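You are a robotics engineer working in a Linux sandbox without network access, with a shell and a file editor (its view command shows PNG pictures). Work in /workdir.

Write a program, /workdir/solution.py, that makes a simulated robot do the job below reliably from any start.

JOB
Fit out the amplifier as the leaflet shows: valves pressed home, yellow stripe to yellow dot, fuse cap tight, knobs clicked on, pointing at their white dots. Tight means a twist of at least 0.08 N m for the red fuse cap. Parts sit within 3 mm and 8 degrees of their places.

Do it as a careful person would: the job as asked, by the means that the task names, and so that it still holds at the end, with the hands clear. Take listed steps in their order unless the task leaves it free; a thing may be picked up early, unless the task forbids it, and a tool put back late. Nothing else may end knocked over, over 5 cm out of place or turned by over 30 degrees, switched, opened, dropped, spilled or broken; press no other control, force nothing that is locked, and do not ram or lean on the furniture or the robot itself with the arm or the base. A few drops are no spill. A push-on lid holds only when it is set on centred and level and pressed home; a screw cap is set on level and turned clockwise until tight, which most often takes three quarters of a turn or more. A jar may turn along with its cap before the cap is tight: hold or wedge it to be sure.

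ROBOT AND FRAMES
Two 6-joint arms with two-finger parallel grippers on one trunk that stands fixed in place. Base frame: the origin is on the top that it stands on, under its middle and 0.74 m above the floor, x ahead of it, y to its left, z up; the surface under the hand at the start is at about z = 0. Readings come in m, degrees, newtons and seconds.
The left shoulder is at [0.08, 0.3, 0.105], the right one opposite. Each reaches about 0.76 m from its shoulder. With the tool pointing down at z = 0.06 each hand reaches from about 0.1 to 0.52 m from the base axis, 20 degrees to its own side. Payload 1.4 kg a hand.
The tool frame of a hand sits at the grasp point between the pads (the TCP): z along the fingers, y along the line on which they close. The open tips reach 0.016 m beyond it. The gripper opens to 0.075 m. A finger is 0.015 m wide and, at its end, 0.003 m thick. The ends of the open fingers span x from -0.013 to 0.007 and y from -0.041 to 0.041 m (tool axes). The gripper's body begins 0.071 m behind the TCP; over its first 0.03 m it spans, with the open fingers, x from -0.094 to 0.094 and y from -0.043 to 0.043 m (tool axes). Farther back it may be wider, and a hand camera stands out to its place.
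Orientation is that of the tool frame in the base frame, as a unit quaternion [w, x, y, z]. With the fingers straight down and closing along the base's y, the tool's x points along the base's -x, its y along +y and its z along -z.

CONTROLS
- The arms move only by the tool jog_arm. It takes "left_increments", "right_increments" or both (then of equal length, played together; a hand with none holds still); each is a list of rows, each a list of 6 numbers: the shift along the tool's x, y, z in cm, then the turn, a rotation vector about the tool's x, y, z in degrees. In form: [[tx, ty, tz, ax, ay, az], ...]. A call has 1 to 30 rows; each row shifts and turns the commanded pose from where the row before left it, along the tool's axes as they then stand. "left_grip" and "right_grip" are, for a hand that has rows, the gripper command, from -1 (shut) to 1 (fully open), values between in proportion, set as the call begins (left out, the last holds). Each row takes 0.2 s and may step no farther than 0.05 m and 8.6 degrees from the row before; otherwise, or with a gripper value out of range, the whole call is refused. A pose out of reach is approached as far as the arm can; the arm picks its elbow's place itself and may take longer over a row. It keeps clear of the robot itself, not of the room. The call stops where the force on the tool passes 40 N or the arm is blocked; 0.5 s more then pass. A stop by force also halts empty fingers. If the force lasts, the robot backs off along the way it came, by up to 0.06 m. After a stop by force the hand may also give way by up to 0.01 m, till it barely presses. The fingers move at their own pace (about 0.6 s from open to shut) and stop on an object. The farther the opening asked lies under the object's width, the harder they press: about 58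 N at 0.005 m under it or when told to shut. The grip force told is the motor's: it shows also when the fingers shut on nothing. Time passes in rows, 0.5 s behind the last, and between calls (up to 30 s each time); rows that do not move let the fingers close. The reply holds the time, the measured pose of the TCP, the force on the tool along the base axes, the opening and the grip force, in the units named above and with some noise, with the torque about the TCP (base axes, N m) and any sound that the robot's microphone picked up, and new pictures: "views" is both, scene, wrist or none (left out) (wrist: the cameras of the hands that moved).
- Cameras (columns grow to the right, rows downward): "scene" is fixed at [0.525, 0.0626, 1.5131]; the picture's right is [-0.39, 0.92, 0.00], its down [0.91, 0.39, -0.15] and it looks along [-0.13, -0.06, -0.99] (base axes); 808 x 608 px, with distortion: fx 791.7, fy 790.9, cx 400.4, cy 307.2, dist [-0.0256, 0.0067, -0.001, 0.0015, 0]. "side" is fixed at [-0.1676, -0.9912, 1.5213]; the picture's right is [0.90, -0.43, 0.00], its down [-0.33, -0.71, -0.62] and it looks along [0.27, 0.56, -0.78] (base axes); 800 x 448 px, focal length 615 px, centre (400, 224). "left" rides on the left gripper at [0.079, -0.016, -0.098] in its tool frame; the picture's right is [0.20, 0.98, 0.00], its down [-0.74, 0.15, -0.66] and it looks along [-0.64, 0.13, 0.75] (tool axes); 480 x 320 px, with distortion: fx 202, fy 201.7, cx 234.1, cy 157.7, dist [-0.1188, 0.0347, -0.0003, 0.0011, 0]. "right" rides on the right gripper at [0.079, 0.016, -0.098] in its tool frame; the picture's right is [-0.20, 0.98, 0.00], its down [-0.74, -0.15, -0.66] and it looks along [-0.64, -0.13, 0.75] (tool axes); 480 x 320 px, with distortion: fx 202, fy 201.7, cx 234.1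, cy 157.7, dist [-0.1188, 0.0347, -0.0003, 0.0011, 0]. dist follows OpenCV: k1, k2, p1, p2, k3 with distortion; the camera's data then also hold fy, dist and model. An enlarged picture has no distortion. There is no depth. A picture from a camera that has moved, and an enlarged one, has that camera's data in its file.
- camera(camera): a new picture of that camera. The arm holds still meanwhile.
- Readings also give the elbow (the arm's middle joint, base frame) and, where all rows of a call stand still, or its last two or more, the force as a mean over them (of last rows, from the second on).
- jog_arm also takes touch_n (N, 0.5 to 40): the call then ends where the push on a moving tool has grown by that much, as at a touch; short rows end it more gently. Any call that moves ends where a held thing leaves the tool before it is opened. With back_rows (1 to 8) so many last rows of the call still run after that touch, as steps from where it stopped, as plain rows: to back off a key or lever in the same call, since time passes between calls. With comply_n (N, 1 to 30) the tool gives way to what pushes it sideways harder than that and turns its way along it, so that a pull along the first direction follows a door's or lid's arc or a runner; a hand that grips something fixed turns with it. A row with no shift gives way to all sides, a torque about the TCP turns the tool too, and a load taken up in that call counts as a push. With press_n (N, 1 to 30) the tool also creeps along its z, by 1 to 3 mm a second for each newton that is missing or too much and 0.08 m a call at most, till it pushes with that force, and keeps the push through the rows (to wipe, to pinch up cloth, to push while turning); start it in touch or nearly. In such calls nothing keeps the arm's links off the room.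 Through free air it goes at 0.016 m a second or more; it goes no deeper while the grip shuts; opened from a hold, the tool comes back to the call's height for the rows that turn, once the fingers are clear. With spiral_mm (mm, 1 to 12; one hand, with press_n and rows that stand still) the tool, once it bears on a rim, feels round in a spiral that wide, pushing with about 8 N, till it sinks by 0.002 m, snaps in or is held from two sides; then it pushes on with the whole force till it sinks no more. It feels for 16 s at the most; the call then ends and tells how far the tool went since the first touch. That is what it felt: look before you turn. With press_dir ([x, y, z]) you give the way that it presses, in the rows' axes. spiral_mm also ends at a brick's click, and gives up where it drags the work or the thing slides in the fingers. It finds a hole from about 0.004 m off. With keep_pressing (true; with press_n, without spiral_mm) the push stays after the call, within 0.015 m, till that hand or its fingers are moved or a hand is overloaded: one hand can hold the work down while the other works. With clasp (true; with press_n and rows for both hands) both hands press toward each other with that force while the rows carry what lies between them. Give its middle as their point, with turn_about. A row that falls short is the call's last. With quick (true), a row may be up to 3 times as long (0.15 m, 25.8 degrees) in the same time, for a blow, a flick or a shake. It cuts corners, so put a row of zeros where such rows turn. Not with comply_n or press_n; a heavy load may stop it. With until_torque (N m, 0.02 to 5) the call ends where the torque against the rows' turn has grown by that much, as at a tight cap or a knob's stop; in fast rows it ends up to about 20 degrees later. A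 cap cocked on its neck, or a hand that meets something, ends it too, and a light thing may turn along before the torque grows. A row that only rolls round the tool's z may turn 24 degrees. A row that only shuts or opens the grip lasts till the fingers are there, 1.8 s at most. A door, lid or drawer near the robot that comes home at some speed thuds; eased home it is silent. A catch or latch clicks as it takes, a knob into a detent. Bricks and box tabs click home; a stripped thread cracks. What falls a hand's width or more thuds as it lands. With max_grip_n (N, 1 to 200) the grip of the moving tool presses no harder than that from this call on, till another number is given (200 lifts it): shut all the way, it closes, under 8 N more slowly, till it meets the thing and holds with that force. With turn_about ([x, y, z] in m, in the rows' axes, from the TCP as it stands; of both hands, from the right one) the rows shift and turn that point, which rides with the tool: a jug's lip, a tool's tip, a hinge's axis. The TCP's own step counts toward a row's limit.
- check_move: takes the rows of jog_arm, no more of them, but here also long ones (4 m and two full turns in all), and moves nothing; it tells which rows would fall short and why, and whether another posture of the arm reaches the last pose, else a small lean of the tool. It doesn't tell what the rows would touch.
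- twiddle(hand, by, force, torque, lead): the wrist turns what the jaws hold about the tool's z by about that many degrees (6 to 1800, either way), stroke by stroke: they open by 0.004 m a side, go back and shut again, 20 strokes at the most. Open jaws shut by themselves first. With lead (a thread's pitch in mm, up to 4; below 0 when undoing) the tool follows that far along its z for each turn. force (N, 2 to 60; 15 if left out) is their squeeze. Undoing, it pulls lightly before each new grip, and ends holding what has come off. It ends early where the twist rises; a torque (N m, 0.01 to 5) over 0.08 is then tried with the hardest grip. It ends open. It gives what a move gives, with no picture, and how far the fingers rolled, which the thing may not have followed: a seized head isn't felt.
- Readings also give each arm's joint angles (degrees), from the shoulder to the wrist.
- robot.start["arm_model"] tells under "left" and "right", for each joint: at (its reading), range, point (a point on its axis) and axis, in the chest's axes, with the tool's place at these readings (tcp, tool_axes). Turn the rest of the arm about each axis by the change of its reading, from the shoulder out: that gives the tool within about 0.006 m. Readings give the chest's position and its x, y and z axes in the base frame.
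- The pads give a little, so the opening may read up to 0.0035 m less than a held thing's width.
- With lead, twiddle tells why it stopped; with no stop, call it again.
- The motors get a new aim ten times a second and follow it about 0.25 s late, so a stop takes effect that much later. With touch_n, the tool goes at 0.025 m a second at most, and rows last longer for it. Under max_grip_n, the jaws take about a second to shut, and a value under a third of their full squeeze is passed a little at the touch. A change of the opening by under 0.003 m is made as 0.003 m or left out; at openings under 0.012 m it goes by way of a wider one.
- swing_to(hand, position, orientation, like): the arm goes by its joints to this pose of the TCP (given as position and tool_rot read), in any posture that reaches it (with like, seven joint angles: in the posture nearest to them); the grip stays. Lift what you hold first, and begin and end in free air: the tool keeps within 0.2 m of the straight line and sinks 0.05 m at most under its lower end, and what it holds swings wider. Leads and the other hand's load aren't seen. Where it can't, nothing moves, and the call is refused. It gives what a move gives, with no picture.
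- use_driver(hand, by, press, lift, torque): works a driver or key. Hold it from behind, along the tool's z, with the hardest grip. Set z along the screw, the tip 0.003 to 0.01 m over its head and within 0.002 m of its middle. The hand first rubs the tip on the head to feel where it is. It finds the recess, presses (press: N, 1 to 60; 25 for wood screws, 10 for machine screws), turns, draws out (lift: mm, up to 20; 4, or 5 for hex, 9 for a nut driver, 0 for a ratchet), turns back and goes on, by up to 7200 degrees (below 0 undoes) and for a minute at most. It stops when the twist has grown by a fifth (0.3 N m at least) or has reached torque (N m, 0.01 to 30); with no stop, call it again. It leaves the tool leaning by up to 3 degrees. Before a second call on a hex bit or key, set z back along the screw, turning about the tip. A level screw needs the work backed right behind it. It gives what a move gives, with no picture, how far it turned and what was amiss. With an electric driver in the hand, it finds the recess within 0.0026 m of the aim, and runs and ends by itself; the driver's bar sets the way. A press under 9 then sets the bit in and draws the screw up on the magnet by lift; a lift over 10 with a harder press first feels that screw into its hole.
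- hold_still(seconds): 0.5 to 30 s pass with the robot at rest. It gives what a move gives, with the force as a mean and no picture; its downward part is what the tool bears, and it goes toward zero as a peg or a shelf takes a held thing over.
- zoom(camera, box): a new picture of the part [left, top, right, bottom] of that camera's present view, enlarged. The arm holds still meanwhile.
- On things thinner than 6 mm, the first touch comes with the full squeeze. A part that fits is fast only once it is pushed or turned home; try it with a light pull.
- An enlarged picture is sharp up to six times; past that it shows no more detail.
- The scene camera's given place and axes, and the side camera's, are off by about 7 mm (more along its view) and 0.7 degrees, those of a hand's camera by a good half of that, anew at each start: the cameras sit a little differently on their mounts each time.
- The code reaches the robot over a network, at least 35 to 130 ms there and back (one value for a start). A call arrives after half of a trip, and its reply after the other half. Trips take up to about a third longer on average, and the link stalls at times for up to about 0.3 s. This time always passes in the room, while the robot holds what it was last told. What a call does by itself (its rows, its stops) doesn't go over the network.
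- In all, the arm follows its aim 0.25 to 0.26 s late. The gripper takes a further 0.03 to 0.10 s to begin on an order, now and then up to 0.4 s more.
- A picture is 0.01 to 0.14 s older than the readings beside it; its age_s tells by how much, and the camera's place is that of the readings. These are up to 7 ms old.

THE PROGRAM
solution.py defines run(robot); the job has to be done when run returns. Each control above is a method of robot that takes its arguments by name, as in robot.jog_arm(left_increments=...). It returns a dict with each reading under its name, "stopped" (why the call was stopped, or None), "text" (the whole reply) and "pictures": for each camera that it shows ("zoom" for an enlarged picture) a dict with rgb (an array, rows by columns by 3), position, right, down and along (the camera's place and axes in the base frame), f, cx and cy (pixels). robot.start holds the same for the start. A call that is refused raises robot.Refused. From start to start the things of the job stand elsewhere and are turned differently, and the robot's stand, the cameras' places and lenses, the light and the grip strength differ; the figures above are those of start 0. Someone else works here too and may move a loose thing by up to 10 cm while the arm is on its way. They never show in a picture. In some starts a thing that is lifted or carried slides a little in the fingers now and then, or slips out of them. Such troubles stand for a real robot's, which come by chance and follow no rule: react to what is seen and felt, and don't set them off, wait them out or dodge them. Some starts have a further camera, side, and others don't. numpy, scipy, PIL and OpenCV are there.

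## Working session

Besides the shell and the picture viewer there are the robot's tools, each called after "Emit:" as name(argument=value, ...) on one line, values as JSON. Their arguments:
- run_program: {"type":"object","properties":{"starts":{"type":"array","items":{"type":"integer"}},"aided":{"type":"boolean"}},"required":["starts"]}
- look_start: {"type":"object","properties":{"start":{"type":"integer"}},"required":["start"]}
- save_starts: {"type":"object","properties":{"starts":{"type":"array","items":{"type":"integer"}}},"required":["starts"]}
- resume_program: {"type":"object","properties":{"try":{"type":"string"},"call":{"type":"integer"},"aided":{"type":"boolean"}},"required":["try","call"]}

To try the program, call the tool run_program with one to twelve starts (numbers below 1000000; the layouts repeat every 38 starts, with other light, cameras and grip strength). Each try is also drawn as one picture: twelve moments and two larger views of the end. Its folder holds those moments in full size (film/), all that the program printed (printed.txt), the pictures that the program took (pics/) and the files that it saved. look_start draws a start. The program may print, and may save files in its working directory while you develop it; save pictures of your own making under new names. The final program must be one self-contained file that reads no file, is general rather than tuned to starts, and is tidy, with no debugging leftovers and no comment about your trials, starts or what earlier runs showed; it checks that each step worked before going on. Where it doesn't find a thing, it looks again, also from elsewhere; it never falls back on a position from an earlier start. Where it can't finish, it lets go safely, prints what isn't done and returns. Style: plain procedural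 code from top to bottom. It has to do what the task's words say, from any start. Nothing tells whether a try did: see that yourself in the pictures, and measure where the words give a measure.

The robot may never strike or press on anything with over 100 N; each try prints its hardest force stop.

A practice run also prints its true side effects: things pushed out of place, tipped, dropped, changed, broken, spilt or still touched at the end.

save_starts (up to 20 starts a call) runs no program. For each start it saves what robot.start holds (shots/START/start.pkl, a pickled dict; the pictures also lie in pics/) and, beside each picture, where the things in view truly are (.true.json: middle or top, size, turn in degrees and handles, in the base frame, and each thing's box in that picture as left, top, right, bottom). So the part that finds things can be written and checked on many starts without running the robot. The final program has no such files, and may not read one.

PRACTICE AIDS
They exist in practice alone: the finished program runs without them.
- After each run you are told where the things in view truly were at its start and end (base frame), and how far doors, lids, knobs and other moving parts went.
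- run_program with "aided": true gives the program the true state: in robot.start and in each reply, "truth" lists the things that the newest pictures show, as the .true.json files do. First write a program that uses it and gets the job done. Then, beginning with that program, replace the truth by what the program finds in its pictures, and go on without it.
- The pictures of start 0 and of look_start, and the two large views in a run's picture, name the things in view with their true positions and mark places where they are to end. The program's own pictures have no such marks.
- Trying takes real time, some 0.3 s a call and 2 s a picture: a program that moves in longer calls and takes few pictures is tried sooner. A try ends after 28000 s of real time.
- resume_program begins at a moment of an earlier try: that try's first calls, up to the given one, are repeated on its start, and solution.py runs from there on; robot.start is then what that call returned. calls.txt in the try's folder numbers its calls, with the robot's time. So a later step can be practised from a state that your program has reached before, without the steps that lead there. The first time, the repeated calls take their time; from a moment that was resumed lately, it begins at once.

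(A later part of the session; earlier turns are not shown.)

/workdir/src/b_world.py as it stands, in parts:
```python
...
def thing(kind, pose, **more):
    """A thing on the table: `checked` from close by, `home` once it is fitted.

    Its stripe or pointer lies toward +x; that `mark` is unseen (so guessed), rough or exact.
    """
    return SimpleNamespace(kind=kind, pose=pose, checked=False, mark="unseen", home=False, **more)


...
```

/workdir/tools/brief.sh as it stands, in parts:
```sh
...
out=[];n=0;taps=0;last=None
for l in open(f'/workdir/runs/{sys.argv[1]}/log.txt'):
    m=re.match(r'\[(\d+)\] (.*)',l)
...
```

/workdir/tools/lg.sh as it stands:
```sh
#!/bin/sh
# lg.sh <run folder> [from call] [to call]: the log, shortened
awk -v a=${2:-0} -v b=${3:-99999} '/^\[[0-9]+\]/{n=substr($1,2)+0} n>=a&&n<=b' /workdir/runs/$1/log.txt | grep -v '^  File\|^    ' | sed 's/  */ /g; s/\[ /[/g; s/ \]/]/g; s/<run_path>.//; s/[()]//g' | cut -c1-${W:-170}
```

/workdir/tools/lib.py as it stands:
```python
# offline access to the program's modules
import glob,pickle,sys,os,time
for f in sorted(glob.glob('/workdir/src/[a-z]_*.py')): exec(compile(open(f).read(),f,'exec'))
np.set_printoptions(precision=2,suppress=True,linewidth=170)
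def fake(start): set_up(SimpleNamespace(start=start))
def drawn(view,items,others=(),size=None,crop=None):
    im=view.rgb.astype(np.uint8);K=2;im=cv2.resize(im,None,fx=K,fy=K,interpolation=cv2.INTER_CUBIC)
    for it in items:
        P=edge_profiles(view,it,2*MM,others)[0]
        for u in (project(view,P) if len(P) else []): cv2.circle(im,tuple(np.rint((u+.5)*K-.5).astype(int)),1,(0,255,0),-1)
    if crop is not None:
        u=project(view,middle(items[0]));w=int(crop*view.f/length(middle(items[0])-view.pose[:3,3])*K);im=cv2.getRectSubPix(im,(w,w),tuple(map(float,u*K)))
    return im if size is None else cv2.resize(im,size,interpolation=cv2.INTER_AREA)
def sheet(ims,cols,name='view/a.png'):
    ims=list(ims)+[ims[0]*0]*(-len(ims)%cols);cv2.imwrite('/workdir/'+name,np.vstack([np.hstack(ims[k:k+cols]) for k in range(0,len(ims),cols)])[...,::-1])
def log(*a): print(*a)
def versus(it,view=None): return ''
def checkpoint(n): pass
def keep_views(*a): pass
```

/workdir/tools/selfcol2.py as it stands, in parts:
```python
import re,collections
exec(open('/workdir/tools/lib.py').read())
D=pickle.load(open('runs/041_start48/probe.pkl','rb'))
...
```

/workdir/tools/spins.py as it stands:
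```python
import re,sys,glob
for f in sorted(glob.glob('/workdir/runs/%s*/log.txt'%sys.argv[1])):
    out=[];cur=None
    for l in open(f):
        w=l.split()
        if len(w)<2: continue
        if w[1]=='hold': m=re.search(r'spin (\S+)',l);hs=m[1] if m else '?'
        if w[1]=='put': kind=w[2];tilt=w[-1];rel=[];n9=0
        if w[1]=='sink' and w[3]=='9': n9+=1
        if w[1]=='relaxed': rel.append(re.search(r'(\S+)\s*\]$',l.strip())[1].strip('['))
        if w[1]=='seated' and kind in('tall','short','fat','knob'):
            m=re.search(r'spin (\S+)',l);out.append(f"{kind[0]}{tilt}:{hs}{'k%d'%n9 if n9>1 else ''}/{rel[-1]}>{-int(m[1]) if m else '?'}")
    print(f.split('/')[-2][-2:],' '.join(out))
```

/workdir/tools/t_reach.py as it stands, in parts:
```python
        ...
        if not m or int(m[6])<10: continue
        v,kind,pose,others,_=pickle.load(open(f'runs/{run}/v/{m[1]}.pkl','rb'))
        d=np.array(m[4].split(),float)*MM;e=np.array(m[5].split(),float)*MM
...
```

```bash
cd /workdir; cat src/e_outline.py
```

```text
# ---------------------------------------------------------------- fitting outlines to pictures

# What shows of each round part, in mm.  Sides: height and radius at both ends, and a
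# weight; rims: height, radius and a weight.
VALVE_SIDES, VALVE_RIMS = [(1.5, 15.7, 19, 15.75, 2.0), (-10, 4, -2, 4, 0.3)], [(0.3, 15.65, 1.5)]
SIDES = {
    "tall": VALVE_SIDES + [(25, 14.2, 80, 14.3, 0.5)],
    "short": VALVE_SIDES + [(25, 13.4, 48, 13.5, 0.5)],
    "fat": VALVE_SIDES + [(26, 15.4, 53, 21.7, 0.5), (63, 21.6, 80, 15.6, 0.4), (83, 15.5, 92, 15.5, 0.3)],
    "can": [(2, 19.45, 74, 19.45, 0.7)],
    "knob": [(1, 12.1, 16.5, 12.1, 1.0)],
    "cap": [(4, 13, 22, 13, 1.0)],
    "fuse": [(1, 3.05, 6, 3.05, 1.0), (8, 2.9, 24, 2.9, 0.5), (26, 3.05, 31, 3.05, 2.0)],
}
RIMS = {
    "tall": VALVE_RIMS + [(20.1, 15.8, 0.4), (32.3, 12.3, 0.5), (75, 12.3, 0.4)],
    "short": VALVE_RIMS + [(19.4, 15.9, 0.5), (26.3, 11.8, 0.4), (45.1, 11.5, 0.4)],
    "fat": VALVE_RIMS + [(20.3, 15.7, 0.6), (35.3, 13.4, 0.4), (84, 13, 0.4)],
    "can": [(0, 19.4, 0.7), (79, 17.3, 1.0), (79, 6.7, 3.0)],
    "knob": [(0.3, 12.1, 1.0), (17.4, 11.9, 1.0)],
    "cap": [(0, 12.4, 1.0), (25.6, 12.1, 1.0)],
    "fuse": [(0.4, 2.95, 1.0), (25.5, 3.0, 1.0), (31.6, 2.95, 1.0)],
}
DOMES = {"tall": (82.5, 13.7, 6.3, 0.8), "short": (50, 13.1, 7, 0.8), "fat": (93, 14, 8, 0.8)}
HEIGHT = {"tall": 91 * MM, "short": 58 * MM, "fat": 102 * MM, "can": 79 * MM, "knob": 18 * MM, "cap": 26 * MM,
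          "fuse": 32 * MM, "large block": BLOCK_TOP, "small block": BLOCK_TOP}
VALVES = ("tall", "short", "fat")
OPAQUE = {kind: [rod(15.3, 0.6, 19.5), rod(13.8, 1, 21.5), rod(6, 26, z), rod(radius - 1.5, z, z + 4)]
          for kind, (z, radius, _, _) in DOMES.items()}
OPAQUE.update(can=[rod(18.5, 0.5, 75), rod(16.5, 70, 78.5)], knob=[rod(11.4, 0.5, 17.3)], cap=[rod(11.9, 0.5, 25.3)],
              fuse=[rod(2.6, 0.5, 31.4)])
OPAQUE.update({kind: [(centre, half - 0.5 * MM, 0) for centre, half, _ in SOLIDS[kind]] for kind in HOLES})


def middle(item):
    return carry(item.pose, HEIGHT[item.kind] / 2 * UP)


def circle(z, radius, weight, x=0.0, y=0.0):
    angle = np.linspace(0, 2 * np.pi, int(2.5 * radius) + 6, endpoint=False)
    cos, sin, one = np.cos(angle), np.sin(angle), np.ones(len(angle))
    return np.c_[x + radius * cos, y + radius * sin, z * one, -sin, cos, 0 * one, weight * one]


def block_edges(kind):
    x, y, _ = SOLIDS[kind][0][1] / MM
    rows = [lattice(np.arange(4 - x, x, 5), (-y, y), (0, 18), [1], [0], [0], [0.5]),
            lattice((-x, x), np.arange(4 - y, y, 5), (0, 18), [0], [1], [0], [0.5])]
    rows += [circle(18, 10.25, 1.0, *hole[:2] / MM) for hole in HOLES[kind]]
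    return rows + [circle(18, 4, 0.5, *FUSE_HOLE[:2] / MM)] * (kind == "small block")


def dome_edge(eye, z, radius, rise, weight):
    stretch = np.array([radius, radius, rise])
    toward = unit((eye - z * UP) / stretch)
    level = unit(np.cross(toward, [1e-6, 0, 1]))
    axes = np.array([level, np.cross(toward, level), toward])
    rows = circle(0, radius, weight)
    points, tangents = rows[:, :3] / radius @ axes * stretch, unit(rows[:, 3:6] @ axes * stretch)
    return np.c_[points + z * UP, tangents, rows[:, 6]][points[:, 2] > -1]


def round_edges(kind, eye):
    away, bearing = np.hypot(*eye[:2]), np.arctan2(eye[1], eye[0])
    rows = [circle(*rim) for rim in RIMS[kind]] + ([dome_edge(eye, *DOMES[kind])] if kind in DOMES else [])
    for z0, r0, z1, r1, weight in SIDES[kind]:
        slope = (r1 - r0) / (z1 - z0)
        grazing = (r0 - slope * (z0 - eye[2])) / max(away, 1e-6)
        if abs(grazing) < 0.9:
            z = np.linspace(z0, z1, int((z1 - z0) / 2.5) + 2)
            for angle in bearing + np.array([-1, 1]) * np.arccos(grazing):
                out = np.array([np.cos(angle), np.sin(angle), 0])
                points = np.outer(r0 + slope * (z - z0), out) + np.outer(z, UP)
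                rows.append(np.c_[points, np.tile(unit(slope * out + UP), (len(z), 1)), np.full(len(z), weight)])
        elif abs(slope) > 0.1:
            rows.append(circle(*((z0, r0) if r0 > r1 else (z1, r1)), weight))
    return rows


def outline(kind, eye):
    """Points on the edges that an eye (in the thing's frame) sees, their tangents and weights."""
    rows = np.vstack(block_edges(kind) if kind in HOLES else round_edges(kind, eye / MM))
    return rows[:, :3] * MM, rows[:, 3:6], rows[:, 6]


def robot_balls(view):
    """Balls in the world that cover the robot as it stands when a picture is taken."""
    found = []
    for hand, arm in S.arm.items():
        frames = true_frames(hand, view.joints if hand == view.camera else arm.joints)
        groups = [(6, finger_balls(arm.opening)), (6, body_balls(hand)[:-1 if hand == view.camera else None])]
        groups += [(k, np.array(balls) * MM) for k, balls in ARM_BALLS.items() if hand != view.camera]
        groups += [(k, lattice([0], [0], heights, [radius]) * MM)
                   for k, heights, radius in ((0, (-75, -45), 36), (1, (0, 45, 95), 44))]
        found += [np.c_[carry(frames[k], balls[:, :3]), balls[:, 3] * 1.15 + MM] for k, balls in groups]
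    return np.vstack(found)


def toward_eye(view, points):
    """Steps from each point toward a view's camera."""
    return points[:, None] + unit(view.pose[:3, 3] - points)[:, None] * np.geomspace(1.5 * MM, 0.12, 20)[:, None]


def facing(view, points, item):
    """Which points an item's own body leaves in sight."""
    return solid_distance(OPAQUE[item.kind], carry(inverse(item.pose), toward_eye(view, points))).min(1) > 0


def in_sight(view, points, others=()):
    """Which points lie in a picture, hidden neither by the robot nor by these things."""
    if len(points) > 2000:
        return in_batches(lambda some: in_sight(view, some, others), points, 2000)
    eye = view.pose[:3, 3]
    centres = view.robot[:, :3] - eye
    along = unit(points - eye) @ centres.T
    seen = ~((along > 0) & (along < length(points - eye)[:, None])
             & ((centres ** 2).sum(1) - along ** 2 < view.robot[:, 3] ** 2)).any(1)
    seen &= (np.abs(project(view, points) + 0.5 - view.size / 2) < view.size / 2 - 3).all(1)
    if others and seen.any():
        seen[seen] = gap(toward_eye(view, points[seen]), np.zeros(1), others, -1.0, 0.0) > -MM
    return seen


def edge_profiles(view, item, reach, others):
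    """How strong an edge the picture has across each visible point of an item's outline.

    Returns the points, the directions across, weights, strengths from 0 to 1 at 49
    offsets within the reach, and the weights of the points that other things hide.
    """
    eye = view.pose[:3, 3]
    points, tangents, weights = outline(item.kind, carry(inverse(item.pose), eye))
    points, tangents = carry(item.pose, points), tangents @ item.pose[:3, :3].T
    across = np.cross(tangents, unit(points - eye))
    weights, across = weights * length(across), unit(across)
    front, seen = facing(view, points, item), in_sight(view, points, others)
    covered = weights[front & ~seen]
    points, tangents, across, weights = (column[front & seen] for column in (points, tangents, across, weights))
    if not len(points):
        return points, across, weights, np.zeros((0, 49)), covered
    step, pixel = reach / 24, length(points - eye).mean() / view.f
    fine = int(np.ceil(step / pixel))
    blur = max(1.0 * pixel, 0.7 * step, 0.2 * MM)
    offsets = np.arange(-28 * fine, 28 * fine + 1) * step / fine
    grid = (points[:, None, None] + tangents[:, None, None] * np.linspace(-0.9, 0.9, 5)[:, None, None] * MM
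            + across[:, None, None] * offsets[:, None])
    colours = np.log(sample(view, grid).mean(1) + 25)
    slope = length(ndimage.gaussian_filter1d(colours, blur * fine / step, axis=1, order=1)) * blur * fine / step
    strength = np.nan_to_num(slope[:, 4 * fine:-4 * fine:fine])
    return points, across, weights, strength / (strength + 0.06), covered


def fit_outline(item, views, frame, doubt, others=()):
    """Move an item till its outline lies on the pictures' edges.

    `doubt` tells how far it may shift along and turn about the axes of `frame`.
    Returns the new pose and how well edges back the outline there, from 0 to 1.
    """
    doubt, state = np.array(doubt, float), np.zeros(6)
    trial = thing(item.kind, item.pose)
    spread = max(doubt[:3].max(), doubt[3:].max() * HEIGHT[item.kind] / 2)
    for reach, stepper in ((max(3 * spread, 4 * MM), best_step), (3.5 * MM, best_step), (2 * MM, fine_step),
                           (2 * MM, fine_step), (2 * MM, None)):
        points, across, weights, strength, covered = map(
            np.concatenate, zip(*(edge_profiles(view, trial, reach, others) for view in views)))
        if weights.sum() < 6:
            return item.pose, 0.0
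        if stepper:
            centre = carry(frame, doubt[:3] * state[:3])
            effect = np.c_[across @ frame[:3, :3], np.cross(points - centre, across) @ frame[:3, :3]] * doubt
            state = state + stepper(effect / (reach / 24), weights, strength, state)
            trial.pose = frame @ from_vector(doubt * state) @ inverse(frame) @ item.pose
    crests = (strength[:, 1:-1] > strength[:, :-2]) & (strength[:, 1:-1] >= strength[:, 2:])
    hits = (strength[:, 1:-1] * crests * np.exp(-0.5 * (np.arange(-23, 24) / 7) ** 2)).max(1)
    return trial.pose, hits @ weights / max(weights.sum(), 0.7 * (weights.sum() + covered.sum()))


def best_step(effect, weights, strength, state):
    """Random search, ever narrower, for the change of state that gathers most edge strength."""
    best = np.zeros(6)
    rows = np.arange(len(effect))
    shape = np.linalg.cholesky(np.linalg.inv(np.eye(6) + (effect.T * weights) @ effect / weights.sum() / 14 ** 2))
    for width in (1.0, 0.6, 0.35, 0.2, 0.1):
        smooth = ndimage.gaussian_filter1d(strength, 2.5 * width, axis=1)
        smooth[:, [0, -1]] = strength.mean(1, keepdims=True)
        steps = best + np.vstack([np.zeros(6), S.random.normal(0, width, (800, 6)) @ shape.T])
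        gathered = smooth[rows, np.clip(np.rint(steps @ effect.T).astype(int) + 24, 0, 48)] @ weights
        best = steps[(gathered - 0.25 * ((state + steps) ** 2).sum(1)).argmax()]
    return best


def fine_step(effect, weights, strength, state):
    """Robust least-squares change of state toward the nearest strong edges."""
    rows = np.arange(len(effect))
    place = np.clip((strength * np.exp(-0.5 * ((np.arange(49) - 24) / 16) ** 2)).argmax(1), 1, 47)
    for _ in range(3):
        a, b, c = (strength[rows, place + k] for k in (-1, 0, 1))
        place = np.clip(place + (c > b) * 1 - (a > b), 1, 47)
    offsets = place - 24 + np.clip((a - c) / np.minimum(2 * (a - 2 * b + c), -1e-6), -1, 1)
    change = np.zeros(6)
    for scale in (10, 6, 3.6, 3.6):
        trust = weights * (b / 6) ** 2 / (1 + ((offsets - effect @ change) / scale) ** 2)
        change = np.linalg.solve((effect.T * trust) @ effect + np.eye(6), (effect.T * trust) @ offsets - state)
    return change
```

```bash
cd /workdir; export OMP_NUM_THREADS=1 OPENBLAS_NUM_THREADS=1; cat > /tmp/a.py <<'E'
exec(open('/workdir/tools/lib.py').read())
import re
ims=[]
for run in sorted(glob.glob('runs/042_start*')+glob.glob('runs/036_start*')):
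    on=False;n=0
    for l in open(run+'/log.txt'):
        if '=== ' in l: on='leg fuse' in l
        m=re.match(r'\[(\d+)\] hold (\S+) (\S+).*err(.*)',l)
        if on and m and n<2:
            n+=1
            v,kind,pose,others,_=pickle.load(open(f'{run}/v/{m[1]}.pkl','rb'))
            im=cv2.resize(v.rgb,(300,200),interpolation=cv2.INTER_AREA) if 0 else drawn(v,[thing(kind,pose)],[thing(*o) for o in others],(300,200))
            cv2.putText(im,run[5:].replace('_start',' ')+' %s %s %s'%(m[1],m[2],m[3]),(3,15),0,.5,(255,255,0),2);ims.append(im)
            print(run[5:],m[1],m[2],m[3],m[4])
sheet(ims,6)
E
python3 /tmp/a.py
```

```text
036_start52 676 0.47 0.48  [0.1 0.5 0.3] lean 1/0
036_start52 679 0.45 0.52  [-1.5  0.1  0.3] lean 0/1
036_start55 661 0.35 0.35  [-5.1 -0.7  0.9] lean 1/0
036_start55 665 0.34 0.46  [-1.9 -0.1  0.1] lean 0/0
036_start57 625 0.49 0.62  [0.6 0.3 0.2] lean 1/1
036_start57 628 0.57 0.55  [-3.1 -0.3  0.9] lean 1/1
036_start58 731 0.32 0.42  [-0.1 -0.4  0.2] lean 1/1
036_start58 733 0.42 0.49  [-1.5  0.5 -0.7] lean 0/1
036_start59 709 0.41 0.54  [ 0.1 -1.1  0.6] lean 1/0
036_start59 712 0.40 0.50  [ 1.3 -0.5 -0.2] lean 0/1
036_start61 771 0.37 0.38  [ 1.8 -0.4 -0.5] lean 1/1
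036_start61 774 0.39 0.41  [-2.   0.6 -0.5] lean 0/2
042_start48 910 0.36 0.36  [-0.9 -3.8  0.6] lean 0/0
042_start48 912 0.38 0.43  [-0.2 -0.6  0.6] lean 0/0
042_start50 727 0.33 0.48  [-1.2 -3.3 -1.1] lean 1/0
042_start50 730 0.27 0.47  [4.4 0.7 4.4] lean 27/1
042_start51 942 0.42 0.51  [-1.8 -3.5  0.2] lean 1/1
042_start51 945 0.45 0.43  [-1.5 -0.4  3.1] lean 0/1
042_start52 832 0.47 0.50  [-0.2  0.6  0.5] lean 1/0
042_start52 835 0.44 0.48  [ 0.6 -1.7  1.9] lean 1/3
042_start53 933 0.23 0.38  [ 0.9  1.3 -2.4] lean 1/0
042_start53 936 0.23 0.35  [ 0.1  1.4 -2.4] lean 0/1
042_start54 768 0.35 0.58  [-8.8 10.8 11. ] lean 40/0
042_start54 770 0.51 0.52  [  0.1 -14.   -0.8] lean 0/40
042_start56 763 0.41 0.49  [-0.7  0.7  0.1] lean 1/0
042_start56 766 0.36 0.44  [0.7 3.3 1.1] lean 1/1
042_start60 748 0.41 0.41  [-1.1 -0.8  0.4] lean 0/0
042_start60 751 0.50 0.49  [-2.5  0.4 -0.9] lean 1/0
042_start67 846 0.42 0.42  [-3.5  0.8 -0. ] lean 1/0
042_start67 849 0.39 0.52  [-1.4  0.1 -0.6] lean 1/0
042_start69 932 0.43 0.47  [-4.6  0.1  0.4] lean 1/0
042_start69 935 0.44 0.41  [-0.9  1.6  0.1] lean 0/1
```

View /workdir/view/a.png

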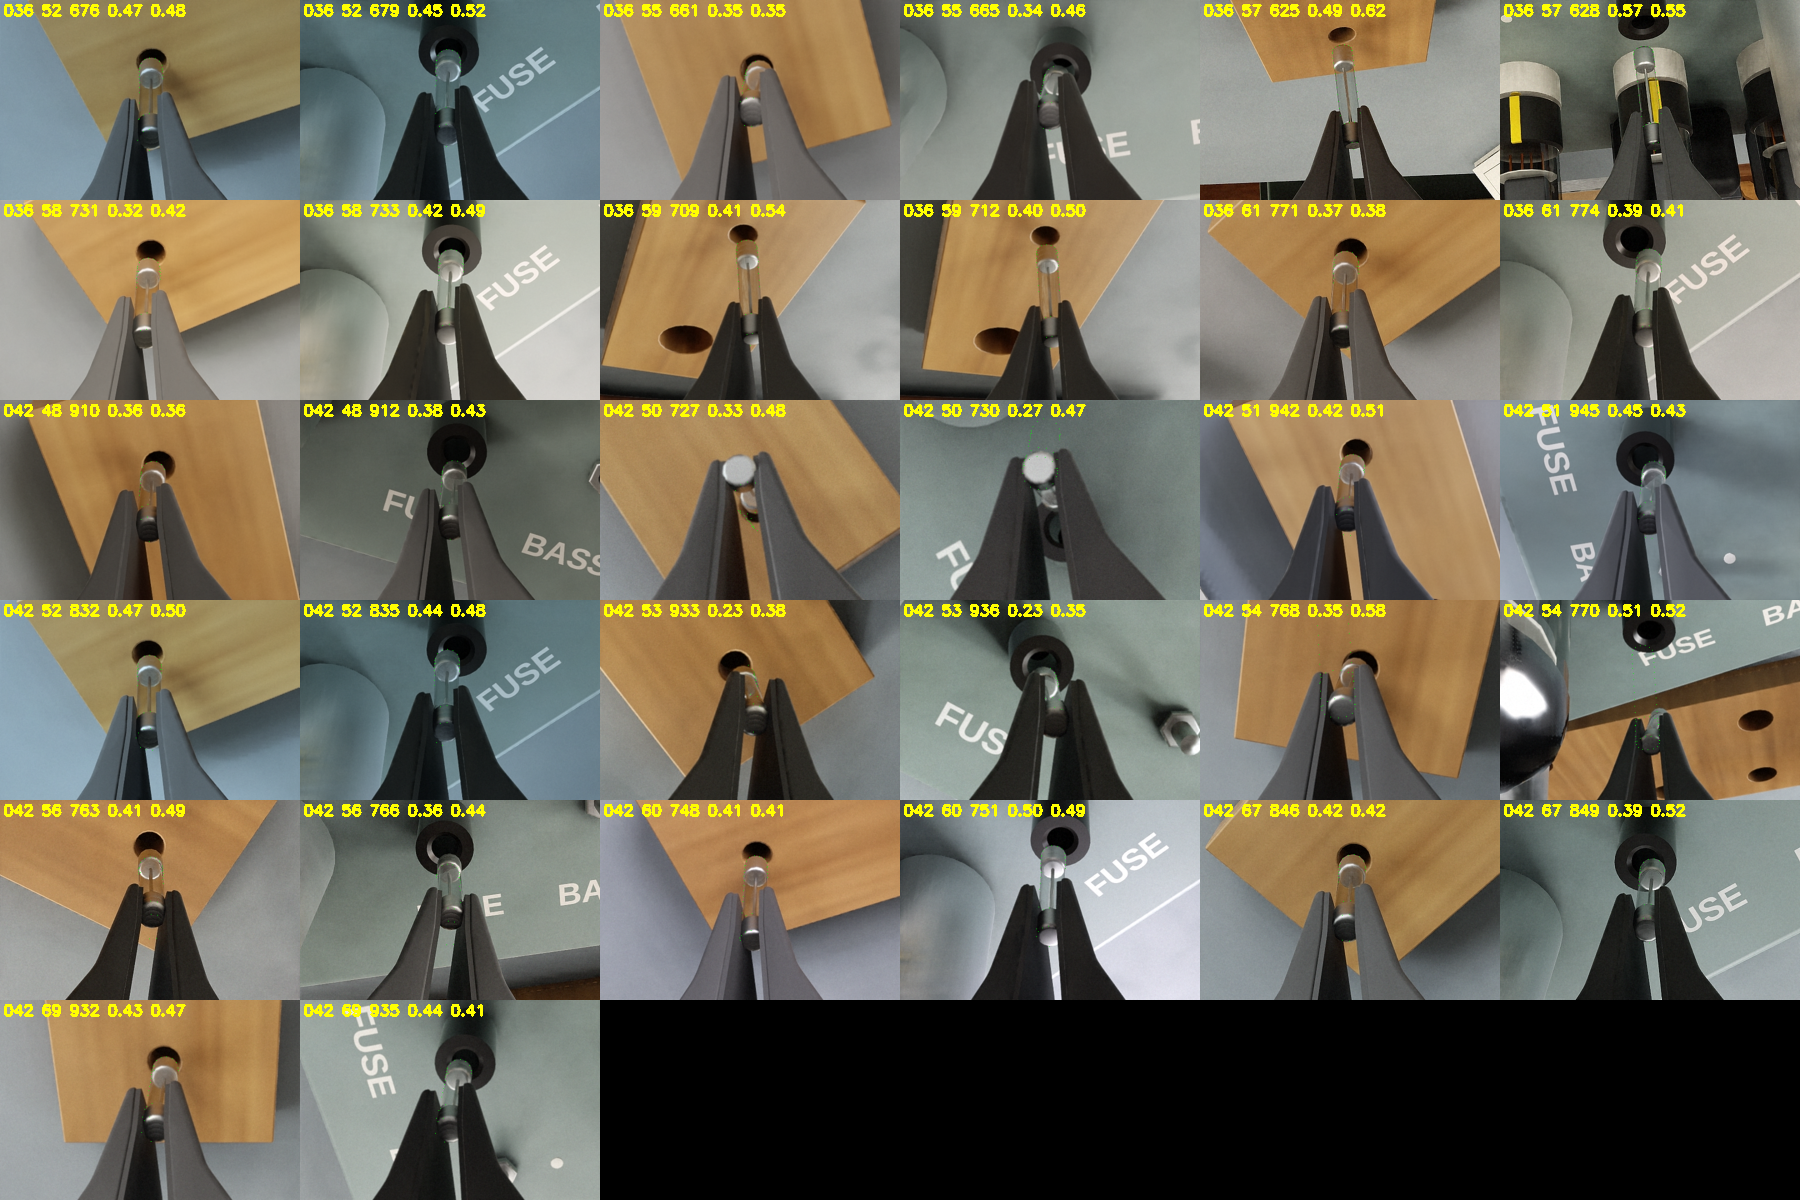

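```bash
cd /workdir; for s in 48 56 60 67 69 51 53 52; do echo "== $s"; tools/brief.sh 042_start$s | grep -B1 -E '^   [0-9]+ ' | grep -v '^--' | cut -c1-230;  tools/brief.sh 042_start$s | grep -E 'DRAG|SLID' | cut -c1-200; done
```

```text
== 48
424 tall l c0.0 L0e g0/38 t723 r.49 h.67 >z66 g1 h.62 f-1.4 T1 s9 k-11:2.1 s9
   457 !! jog_arm stopped in row 4 left hand: the force on the tool passed its limit at 40 N the readings are from after the stop; the co stop25 OK.58 dz0.9 sp0.
576 fat l c0.7 L0e g20/56 t973 r.46 h.48 >z66 g21 h.48 f-2.3 T1 s9 k-18:5.7 s9 OK.26 dz1.9 sp-0. i:fa1.60e
   623 again [0.6 -2.4 2. 0. 0. -1.3]
921 cap r c0.1 L0u g10/21 t1544 r.76 h.80 >z67 g9 h.78 f-1.2 T1 OK.77 dz0.8 r.66
   966 stroke right 70 tilt 0.00 1090 1130 1170
   1116 screwed 0.41 [-0.3 -0.5 -3.4] | err [-0.3 -1.5 0.6] lean 0/0
1163 knob l c2.7 L0e g10/14 t1900 r.56 h.50 >z56 g11 h.18 f-0.5 T1! s9 OK.15 dz0.3 sp0. i:kn1.73e
   1199 again [-0.6 0.4 -0.4 -0. 0. -1.9]
1199 knob r c3.1 L0e g20/14 t1945 r.67 h.65 >z56 g21 h.72 f-2.3 T1 s9 OK.77 dz-0.4 sp-0.6
   1239 END t 2022.30 cpu 220.61 rss 340 {'jog_arm': 996, 1643, 'zoom': 225, 146, 'swing_to': 18, 10}
661 DRAG short left cost 9.4 at [12.8 30.7 1.1] [67.5 -25. 0.] [-0.5 -0.1 -0.9] 21.00 r.68 dragged [67.5 -25. 0.] [79.9 -28.7 -13.9] [-0.5, 1.1, -0.6] i:sh2.11u scan:s- i:sh2.67r
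696 DRAG short left cost 4.9 at [15. 29.3 1.6] [47.5 -6.6 0.] [-0.5 -0. -0.9] 21.00 r.69 dragged [47.5 -6.6 0.] [58. -11.1 -13.1] [0.0, 0.4, 0.0] i:sh2.08u scan:s- i:sh2.69u
731 DRAG short left cost 7.2 at [14.9 29. 1.3] [47.8 -4.1 0.] [-0.5 -0. -0.9] 21.00 r.68 dragged [47.8 -4.1 0.] [58. 1.9 -11.6] [-0.2, -0.5, 0.5] i:sh2.11u scan:s- i:sh2.68e
== 56
139 tall l c0.3 L0e g10/38 t202 r.52 h.67 >z66 g11 h.67 f-1.8 T1 s9 k18:4.1 s9 OK.58 dz3.7 sp-0. i:ta1.57e
   188 again [-2.9 -2.2 -2.6 -0. -0. -0.7]
559 DRAG short left cost 11.1 at [28.8 27.1 1.6] [-96. -2.4 0.] [-0.4 -0. -0.9] 21.00 r.71 dragged [-96. -2.4 0.] [-80.7 -3.9 -5.6] [1.8, 0.1, 4.1]
   572 !! jog_arm stopped in row 2 left hand: the held thing left the tool; the commanded pose is now the measured one None
   573 SETBACK the left arm stopped: stopped in row 2 left hand: the held thing left the tool; the commanded pose is now the measured one
   579 gone short 0.66 6.25 | err [5.2 4.4 -0.9] lean 94/96 scan:s- i:sh2.62r
642 can l c3.6 L0u g56/52 t1079 r.26
   645 SETBACK the screening can is not where it was scan:s- i:ca1.60u
779 cap l c1.2 L0u g32/21 t1285 r.70 h.68 >z67 g33 h.67 f-0.1 T1 OK.80 dz-0. r.81
   838 stroke left 90 tilt 32.00 1110 1140 1170
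   954 screwed 0.80 [-0.1 -0.6 -4.] | err [-1.1 0.4 -0.] lean 0/0
954 knob l c1.4 L0e g0/14 t1548 r.65 h.57 >z56 g0 h.40 f0.1 T1 s9 OK.33 dz-0.7 sp0. i:kn1.74e
   998 again [-0.5 0.3 -0.5 0. 0. -0.2]
1033 knob l c1.5 L0e g0/14 t1644 r.52 h.55 >z56 g0 h.62 f-0.1 T1 s9 OK.73 dz-0.4 sp-0.3
   1064 END t 1689.80 cpu 169.81 rss 331 {'jog_arm': 860, 1477, 'zoom': 193, 124, 'swing_to': 11, 6}
559 DRAG short left cost 11.1 at [28.8 27.1 1.6] [-96. -2.4 0.] [-0.4 -0. -0.9] 21.00 r.71 dragged [-96. -2.4 0.] [-80.7 -3.9 -5.6] [1.8, 0.1, 4.1]
585 DRAG short left cost 6.3 at [20.4 26.3 1.3] [-13.7 131.3 0.] [-0.3 -0.2 -0.9] 21.00 r.68 dragged [-13.7 131.3 0.] [-9.8 124.2 -4.] [0.4, -1.4, 3.9] i:sh2.64e
== 60
340 tall l c6.8 L92u g67/54 t554 r.72 h.75 >z18 g67
   353 !! jog_arm stopped in row 1 left hand: the held thing left the tool; the commanded pose is now the measured one None
   354 SETBACK the left arm stopped: stopped in row 1 left hand: the held thing left the tool; the commanded pose is now the measured one
   355 LOST tall scan:s- i:ta3.55u
378 tall l c8.1 L94u g67/54 t604 r.72 h.79 >z18 g67 h.71 b.11
   399 SETBACK the large block is not where it was scan:s- >z18 g65 h.72 b.46 T1 i:ta4.64u
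527 fat l c1.8 L0e g32/56 t825 r.46 h.50 >z66 g32 h.50 f-1.2 T1 s9 s9 OK.29 dz2.3 sp0. i:fa1.62e
   573 again [2.4 -1.2 -2.7 -0. -0. -0.6]
758 cap r c0.5 L0u g20/21 t1187 r.70 h.75 >z67 g19 h.73 f-2.5 T2 OK.72 dz0.1 r.72
   800 stroke left 70 tilt 0.00 1090 1130 1170
   935 screwed 0.50 [0.2 -0. -4.2] | err [-0.8 -0. -0.2] lean 0/0
1006 knob l c3.7 L0e g32/14 t1584 r.63
   1015 SETBACK the left arm stopped: row 1 row 1: the arm would meet the robot's body; short by 0.004 m and 0.0 degrees scan:s- i:kn1.65e
1025 knob r c5.2 L0e g0/14 t1613 r.63 h.61 >z56 g1 h.57 f0.4 T1 s9 OK.50 dz-0.5 sp0.5
   1061 END t 1674.50 cpu 174.96 rss 339 {'jog_arm': 840, 1446, 'zoom': 208, 144, 'swing_to': 13, 8}
== 67
368 fat l c8.2 L97e g135/8 t609 r.66
   383 !! jog_arm stopped in row 2 left hand: the held thing left the tool; the commanded pose is now the measured one None
   384 SETBACK the left arm stopped: stopped in row 2 left hand: the held thing left the tool; the commanded pose is now the measured one
   385 LOST fat scan:s- i:fa2.61e
562 short l c9.9 L83u g90/38 t901 r.24
   566 SETBACK the short valve is not where it was
   572 gone short 0.41 7.31 | err [-96.1 631.1 -78.7] lean 84/0 scan:s-
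704 can r c1.1 L0u g32/52 t1138 r.67 h.63 >z52 g33 h.72 T2 T20
   766 SETBACK the screening can does not go in scan:s- >z52 g33 h.46/.77SLID hhanged >z0 g25 h.62
862 cap r c0.4 L0u g20/21 t1403 r.79 h.83 >z67 g20 h.77 f-0.6 T1 OK.77 dz-0.1 r.70
   906 stroke left 70 tilt 0.00 1090 1130 1170
   1042 screwed 0.60 [-0.2 -0.1 -4.5] | err [-1.3 -0.2 -0.5] lean 0/0
1078 knob r c1.4 L0e g0/14 t1732 r.05
   1083 SETBACK the knob is not where it was
   1088 gone knob 0.05 0.20 | err [-31.2 80.7 -0.] lean 0/0 spin 6 scan:s- i:kn1.68e
1129 knob r c3.5 L0e g32/14 t1814 r.80 h.77 >z56 g33 h.77 f-1.9 T1 s9 OK.77 dz-0.3 sp-1.9
   1164 END t 1872.50 cpu 188.42 rss 265 {'jog_arm': 929, 1654, 'zoom': 214, 154, 'swing_to': 21, 11}
665 can r c3.4 L0u g45/52 t1077 r.70 h.47/.79SLID >z52 g48 h.80 T3 OK.78 dz1.3
   766 SETBACK the screening can does not go in scan:s- >z52 g33 h.46/.77SLID hhanged >z0 g25 h.62
== 69
261 tall l c0.1 L0e g10/52 t418 r.55 h.69 >z66 g9 h.66 f-0.4 T1 s9 s9
   296 !! jog_arm stopped in row 4 left hand: the force on the tool passed its limit at 40 N the readings are from after the stop; the co stop25 OK.68 dz1.6 sp0.
527 fat l c5.0 L83e g67/57 t801 r.58 h.56 >z18 g68 h.49 hhanged >z18 g61 h.50 b.66 T1 T2 T3 T1 T3 T2 T1 T5 T2
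   589 SETBACK the fat valve does not go in scan:s- >z18 g63 h.52 b.40 T14 T6
   627 SETBACK the fat valve does not go in scan:s- >z32.2 L98 g63 h.51 i:fa2.61e
648 fat l c3.6 L97e g56/57 t1085 r.45 h.53 >z18 g55 h.46 b.36 T1
   670 SETBACK the fat valve does not go down scan:s- >z18 g52 h.42 b.13 T1 i:fa1.60e
780 short l c0.1 L0e g10/38 t1296 r.69 h.74 >z66 g10 h.73 f-0.3 T1 s9 s9
   816 !! jog_arm stopped in row 4 left hand: the force on the tool passed its limit at 40 N the readings are from after the stop; the co stop25 OK.72 dz0.8 sp-0.
822 can r c2.5 L0u g45/67 t1361 r.50 h.46 >z52 g45 h.49 T3 OK.18 dz0.6 i:ca1.73u
   880 again [-0.6 0.6 -0. -0. -0. -135.]
944 cap r c0.5 L0u g20/21 t1521 r.66 h.72 >z67 g19 h.72 f-2.8 T2 OK.66 dz-0.2 r.78
   990 stroke left 90 tilt 32.00 1080 1110 1140
   1106 screwed 0.78 [-0.1 -0.3 -4.2] | err [-0.1 0.5 -0.2] lean 0/0
1173 knob r c2.0 L0e g10/14 t1882 r.65 h.54 >z56 g9 h.60 f-1.3 T1 s9 OK.65 dz-0.4 sp-1.2
   1211 END t 1944.60 cpu 168.44 rss 307 {'jog_arm': 982, 1669, 'zoom': 208, 137, 'swing_to': 21, 14}
406 DRAG fat left cost 1.2 at [58. 24.3 2.3] [21.6 10.4 0.] [0.2 0.1 -1.] 33.00 r.61 dragged [21.6 10.4 0.] [7.1 8.2 -3.1] [-3.1, -0.4, 6.2] i:fa2.58e
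427 DRAG fat left cost 1.9 at [58.3 25.1 2.3] [23.1 -6.5 0.] [0.1 -0.2 -1.] 24.00 r.72 dragged [23.1 -6.5 0.] [4.8 -2.3 -10.5] [-5.6, 0.3, 4.0] i:fa2.60e
445 DRAG fat left cost 1.6 at [58.3 24.7 2.2] [23. -6.7 0.] [0.3 0.3 -0.9] 24.00 r.61 dragged [23. -6.7 0.] [4.1 -4.2 -4.] [-3.0, 1.1, 5.4] i:fa2.56e
471 DRAG fat left cost 1.4 at [58. 24.8 2.4] [23.1 6.6 0.] [0.3 0.3 -0.9] 33.00 r.64 dragged [23.1 6.6 0.] [9.3 6.5 -5.4] [-1.1, -0.1, 5.7] i:fa2.58e
493 DRAG fat left cost 2.2 at [58.5 25.4 2.3] [20.1 13.2 0.] [0.1 -0.2 -1.] 33.00 r.62 dragged [20.1 13.2 0.] [6.5 8.7 -8.] [-2.4, -0.6, 3.9] i:fa2.67e
508 DRAG fat left cost 2.3 at [58.5 25.4 2.2] [22.9 -7. 0.] [0.2 0.1 -1.] 24.00 r.62 dragged [22.9 -7. 0.] [8.7 -4.2 -12.] [-2.0, 0.7, 0.5] i:fa2.61e
== 51
316 tall l c4.6 L92e g56/55 t430 r.61 h.60 >z18 g57 h.60 b.57 T1
   346 SETBACK the tall valve does not go down scan:s- >z18 g53 h.66 b.31 T1 i:ta1.58e
534 fat r c0.1 L0r g10/56 t802 r.55 h.60 >z66 g8 h.53 f0.5 T1 s9 s9
   569 !! jog_arm stopped in row 4 right hand: the force on the tool passed its limit at 40 N the readings are from after the stop; the c stop25 OK.43 dz2.4 sp0.
953 cap r c0.0 L0u g0/21 t1425 r.68 h.75 >z67 g3 h.77 f0.3 T1 OK.74 dz0.7 r.74
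   994 stroke right 50 tilt 10.00 1080 1110 1140
   1174 screwed 0.74 [-1.1 -0.4 -3.6] | err [-2.2 -1.4 0.4] lean 0/0
1265 knob r c1.4 L0e g0/14 t1843 r.52 h.47 >z56 g1 h.51 f1.2 T1 s9 OK.66 dz-0.2 sp-0.4
   1294 END t 1884.10 cpu 192.15 rss 311 {'jog_arm': 984, 1567, 'zoom': 291, 190, 'swing_to': 19, 11}
678 DRAG short left cost 5.7 at [14. -18.2 1.] [23.1 42.1 0.] [0. -0.3 -0.9] 24.00 r.68 dragged [23.1 42.1 0.] [21.7 52.1 -16.8] [0.3, 0.9, -0.6] i:sh2.12u scan:s-sh i:ta2.15u scan:l- i:sh2.55e
== 53
761 can l c2.3 L0u g45/52 t1217 r.62 h.56 >z52 g45 h.63 T11
   810 SETBACK the screening can does not go down scan:s- >z52 g44 h.59 T3 OK.64 dz-0.2
845 can l c4.1 L0u g56/52 t1344 r.36 h.67 >z52 g56 h.67 T5 T1
   892 SETBACK the screening can does not go down scan:s- >z52 g55 h.80 T3 OK.45 dz0.4
919 fuse l c2.2 L0u g20/32 t1448 r.74 h.23 >z56 g19 h.23 T1
   944 SETBACK the fuse does not go down scan:s- >z56 g20 h.22 T1 OK.79 dz1.1
963 cap l c0.4 L0u g20/21 t1512 r.76 h.70 >z67 g21 h.71 f-2.7 T1 OK.76 dz-0.2 r.77
   1010 stroke left 90 tilt 32.00 1080 1110 1140
   1125 screwed 0.77 [-0.6 -0.7 -4.5] | err [-1.6 0.3 -0.5] lean 0/0
1199 knob l c1.9 L0e g10/14 t1863 r.56 h.54 >z56 g11 h.66 f-1. T1 s9 OK.58 dz-0.3 sp-0.
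   1238 END t 1925.10 cpu 198.15 rss 466 {'jog_arm': 975, 1773, 'zoom': 224, 154, 'swing_to': 39, 23}
== 52
380 fat l c10.7 L98e g67/60 t586 r.42 h.61 >z18 g66 h.54 b.51 T1 T1 T1 T1 T1 T1 T1 T1 T1 T1 T1 T1 T1 T1 T1 T1 T1 T1 T1 T1
   451 SETBACK the fat valve does not go in scan:s- >z18 g62 h.47 hhanged >z18 g67 h.49 b.44 T1 i:fa1.51r
507 fat r c1.2 L0e g32/56 t844 r.57 h.40 >z66 g32 h.41 f11.6 T20
   569 SETBACK the fat valve does not go in scan:s- >z66 g32 h.60 hhanged >z18 g37 h.56 b.54 T1
591 fat r c1.7 L0e g32/56 t1011 r.55 h.60 >z66 g31 h.55 f-0.9 T5 s9 s9
   638 !! jog_arm stopped in row 5 right hand: the force on the tool passed its limit at 40 N the readings are from after the stop; the c stop25 OK.59 dz1. sp-0.
846 cap r c0.4 L0u g10/21 t1371 r.77 h.77 >z67 g11 h.78 f-1.4 T1 OK.78 dz0.1 r.78
   892 stroke right 90 tilt 32.00 1080 1110 1140
   1001 screwed 0.78 [0.5 -0.3 -4.3] | err [-0.6 -1.4 -0.3] lean 0/0
1066 knob l c4.3 L0e g32/14 t1697 r.72 h.65 >z56 g33 h.68 f-0.6 T1 s9 OK.43 dz-0.6 sp0.
   1105 END t 1765.50 cpu 107.91 rss 322 {'jog_arm': 910, 1665, 'zoom': 170, 111, 'swing_to': 25, 15}
```

```bash
cd /workdir; python3 tools/spins.py 042 | cut -c1-200; tools/brief.sh 042_start67 | grep -E '^[0-9]+ (DRAG )?short' | cut -c1-200; tools/brief.sh 042_start53 | grep -E '^[0-9]+ (DRAG )?short' | cut -c1-200
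```

```text
43 t1:-0k2/0.>0
48 t0:-3k2/-0.4>2 t1:-0k2/0.1>0 t1:1k2/-0.4>-1 t1:-0k2/-0.2>0 f21:1k2/0.1>0 s10:-0k2/-0.3>0 s10:-2k2/-0.4>2 k21:1/-0.4>-2 k11:-0/-0.2>-1 k21:0/0.>1
50 t44:-6k2/0.1>1 t43:0k2/0.2>2 t30:2k2/0.>-1 t17:1k2/-0.4>0 f18:0k2/0.2>-1 s45:-1k2/-0.4>0 s33:-1k2/0.2>1
51 t1:0k2/0.2>0 t0:0k2/-0.>0 t1:2k2/0.3>0 t9:2k2/-0.2>0 f8:1k2/0.3>-1 s1:1k2/-0.>-1 s0:1k2/-0.2>-1 k1:1/0.5>0 k0:2/0.4>1 k1:-2/-0.1>0
52 t8:1k2/-0.5>-1 t18:-0k2/0.2>0 t32:1k2/0.1>-1 t31:1k2/-0.>-1 f31:0k2/-0.2>0 s21:0k2/0.1>0 s21:1k2/-0.4>-3 k11:3/-0.3>-1 k0:2/-0.1>0 k33:-0/0.1>1
53 t42:-2k2/-0.3>0 t29:-3k2/0.3>1 t19:33k7/-0.1>-1 t11:1k2/0.1>0 f9:2k2/0.5>-2 s44:0k2/-0.3>4 s33:1k2/0.3>-1 k1:-1/0.5>0 k1:5/0.5>-2 k11:-0/-0.3>-1
54 t18:-0k2/-0.1>0 t18:-0k2/0.7>-1 t9:-2k2/0.2>-1 t9:-2k2/0.4>-1 f9:1k2/-0.6>-2 s43:-1k2/0.6>-2 s10:-1k2/0.2>1
56 t11:0k2/-0.1>0 t11:-1k2/0.4>2 t1:-0k2/-0.3>-1 t22:1k2/0.1>0 f1:0k2/-0.2>-1 s20:1k2/-0.2>-2 s67:-0k2/0.6>-1 k0:-0/0.1>-2 k32:1/0.1>0 k0:-0/-0.4>-1
60 t9:-1k2/-0.1>1 t9:0k2/-0.2>0 t10:1k2/0.1>-1 t18:-1k2/-0.3>1 f32:2k2/0.5>-2 s21:1k2/0.2>0 s9:-0k2/0.1>1 k10:0/-0.>0 k8:-6/0.1>0 k1:0/-0.3>-1
67 t8:2k2/-0.2>1 t9:-1k2/-0.5>0 t18:-0k2/-0.5>0 t18:1k2/0.3>0 f18:-0k2/-0.4>1 s0:-0k2/0.2>0 s9:0k2/-0.1>1 k10:-1/-0.4>1 k0:1/-0.>0 k33:2/-0.4>0
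69 t19:0k2/-0.1>1 t10:-1k2/0.3>1 t9:-0k2/-0.>-1 t1:-1k2/-0.1>1 f9:1k2/-0.2>-2 s32:-1k2/0.1>1 s10:-4k2/-0.4>4 k0:-0/-0.1>0 k28:-0/0.>1 k9:1/0.5>0
73 
527 short l c0.1 L0e g0/38 t845 r.67 h.71 >z66 g0 h.67 f-0.4 T1 s9 s9 OK.71 dz1.9 sp0.
562 short l c9.9 L83u g90/38 t901 r.24
573 short r c7.1 L96u g56/41 t920 r.73 h.64 >z18 g55 h.63 b.17 T1 i:sh2.67r
601 short r c3.7 L0r g45/38 t965 r.70 h.69 >z18 g44 h.69 b.71 T1 i:sh1.66e
629 short l c0.2 L0e g10/38 t1017 r.61 h.66 >z66 g9 h.76 f-0.7 T1 s9 k18:3.6 s9 OK.57 dz-0.2 sp0.
615 short l c2.2 L0e g45/38 t969 r.62 h.61 >z66 g44 h.61 f-2. T1 s9 s9 OK.70 dz0.8 sp0.
660 short r c9.1 L95u g120/9 t1039 r.67 h.67 >z21.2 L97 g120 h.71 i:sh2.71e
692 short l c6.0 L96e g56/41 t1102 r.70 h.61 >z18 g56 h.61 b.60 T1 i:sh1.63e
723 short l c1.6 L0e g32/38 t1158 r.67 h.69 >z66 g33 h.70 f-1.8 T1 s9 k-18:4.3 s9 OK.73 dz0.6 sp0.
```

```bash
cd /workdir; cat tools/hist.py; python3 tools/hist.py 042_start53 'short' | tail -22; W=150 tools/lg.sh 042_start53 761 845
```

```text
# hist.py <run folder> [name part]: when the true places of things changed
import pickle,glob,re
exec(open('/workdir/tools/lib.py').read())
last={};want=sys.argv[2] if len(sys.argv)>2 else ''
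for f in sorted(glob.glob(f'runs/{sys.argv[1]}/v/*.pkl'),key=lambda f:int(re.findall(r'\d+',f)[-1])):
    T=pickle.load(open(f,'rb'))[4]
    for t in T or []:
        if want not in t['name']: continue
        k=t['name'];c=np.array(t['centre']);seen=last.setdefault(k,[])
        if not any(length(c-p)<.003 and abs(t['tilt']-q)<4 for p,q in seen):
            seen.append((c,t['tilt']));print(re.findall(r'\d+',f)[-1],k,np.round(c*1000).astype(int),round(t['tilt']),round(t['yaw']))
127 short valve [269 367  41] 0 -90
127 short valve [ 504 -112   16] 96 3
633 short valve [268 367  60] 0 -90
636 short valve [621 250 109] 1 180
660 short valve [625 250  89] 0 -176
680 short valve [ 504 -113   32] 96 5
683 short valve [217  -8  40] 99 -175
692 short valve [211 -11  16] 96 -164
710 short valve [211 -10  35] 95 -162
723 short valve [265 363  41] 0 -142
737 short valve [265 363  61] 0 -142
740 short valve [558 249 109] 1 179
761 short valve [561 250  89] 0 179
[761] seated 0.73 [0.8 0.2 0.6 -0. -0. 0.] False | err [-1.2 1.8 0.1] lean 0/0 spin 1
[761] === leg can left cost 2.3 at [23.5 8.5 4.] lean 0 unseen tilt 45 h 52 open 53 t 1217
[764] reach can left 0.62 [0.3 -0.2 0.] | err [0.4 -0.3 -0.5] lean 0/0
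[774] hold 0.56 0.60 apart 3.1 moved [0. 0.1 -0.] [0.1 0.2 -0.1] w 37.8 | err [-0.4 0.1 -0.8] lean 1/0
[774] put can [613.3 248.2 52.] lean 0 tilt 45
[776] hold 0.63 0.65 apart 1.3 moved [-0.2 0.2 0.1] [0.2 -0.7 -0.3] w 37.8 | err [-0.4 1.1 -1.6] lean 1/1
[784] tap 72 [0. 0.] [-5.5 -0.5 62.8] [4.2, -0.4, 0.2]
[792] tap 35 [0. 0.] [-3.2 0.7 26.3] [1.2, 0.0, -0.1]
[800] tap 14 [0. 0.] [2.1 -1.1 13.5] [3.4, -0.5, 2.0]
[801] tap 14 [0. 0.] [1.9 0.1 13.8] [4.0, 0.1, 1.5]
[802] tap 14 [-0.5 0.] [1.3 -0.1 13.4] [3.7, -0.2, 0.2]
[803] tap 14 [-0.5 0.] [0.7 -0.9 12.6] [4.6, 0.4, 2.4]
[804] tap 14 [-1. 0.5] [-0. -0.8 13.7] [2.4, -0.8, 0.4]
[805] tap 14 [-1. 1.] [-0.4 0.1 13.5] [2.4, 0.3, 0.9]
[806] tap 14 [-0.5 1.5] [-1.3 0.3 14.8] [3.1, -0.3, 1.8]
[807] tap 14 [0. 2.] [-0.8 1.1 13.8] [3.2, -0.4, 1.7]
[808] tap 14 [1. 2.] [-1. 1.2 12.1] [2.7, -0.7, 1.8]
[809] sink 10 3.00 [-0.5 -1.7 9.6] [3.0, -0.2, 2.1] 
[810] sink 0 3 [1.8 -2.2 4.8] [2.8, 0.8, 3.5] 
[810] SETBACK the screening can does not go down
[814] resync left [0.5 1. -0.3 -0.5 -0.3 0.4] [0.1 0.4 -0.4 0.1 -0.1 -0.]
[820] scan scene missing []
[820] put can [613.3 248.2 52.] lean 0 tilt 44
[822] hold 0.59 0.67 apart 3.6 moved [-4.9 0.2 4.3] [0.2 -3.3 -0.3] w 36.9 | err [0.4 0.9 -0.8] lean 2/7
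[824] tap 72 [0. 0.] [-5.4 2.3 58.4] [-1.9, -0.3, -1.6]
[832] tap 35 [0. 0.] [0.7 -0.1 30.9] [0.3, 0.1, -0.1]
[840] tap 14 [0. 0.] [0.6 0.4 7.4] [2.3, -0.4, 0.2]
[841] sink 0 3 [-0.1 0.3 2.4] [2.8, -0.3, 2.9] 
[845] seated 0.64 [-0.3 0.5 -0.2 -0. -0. 0.] False | err [-0. 1.6 -0.7] lean 0/0
[845] === leg can left cost 4.1 at [47.1 -23. 3.9] lean 0 unseen tilt 56 h 52 open 53 t 1344
```

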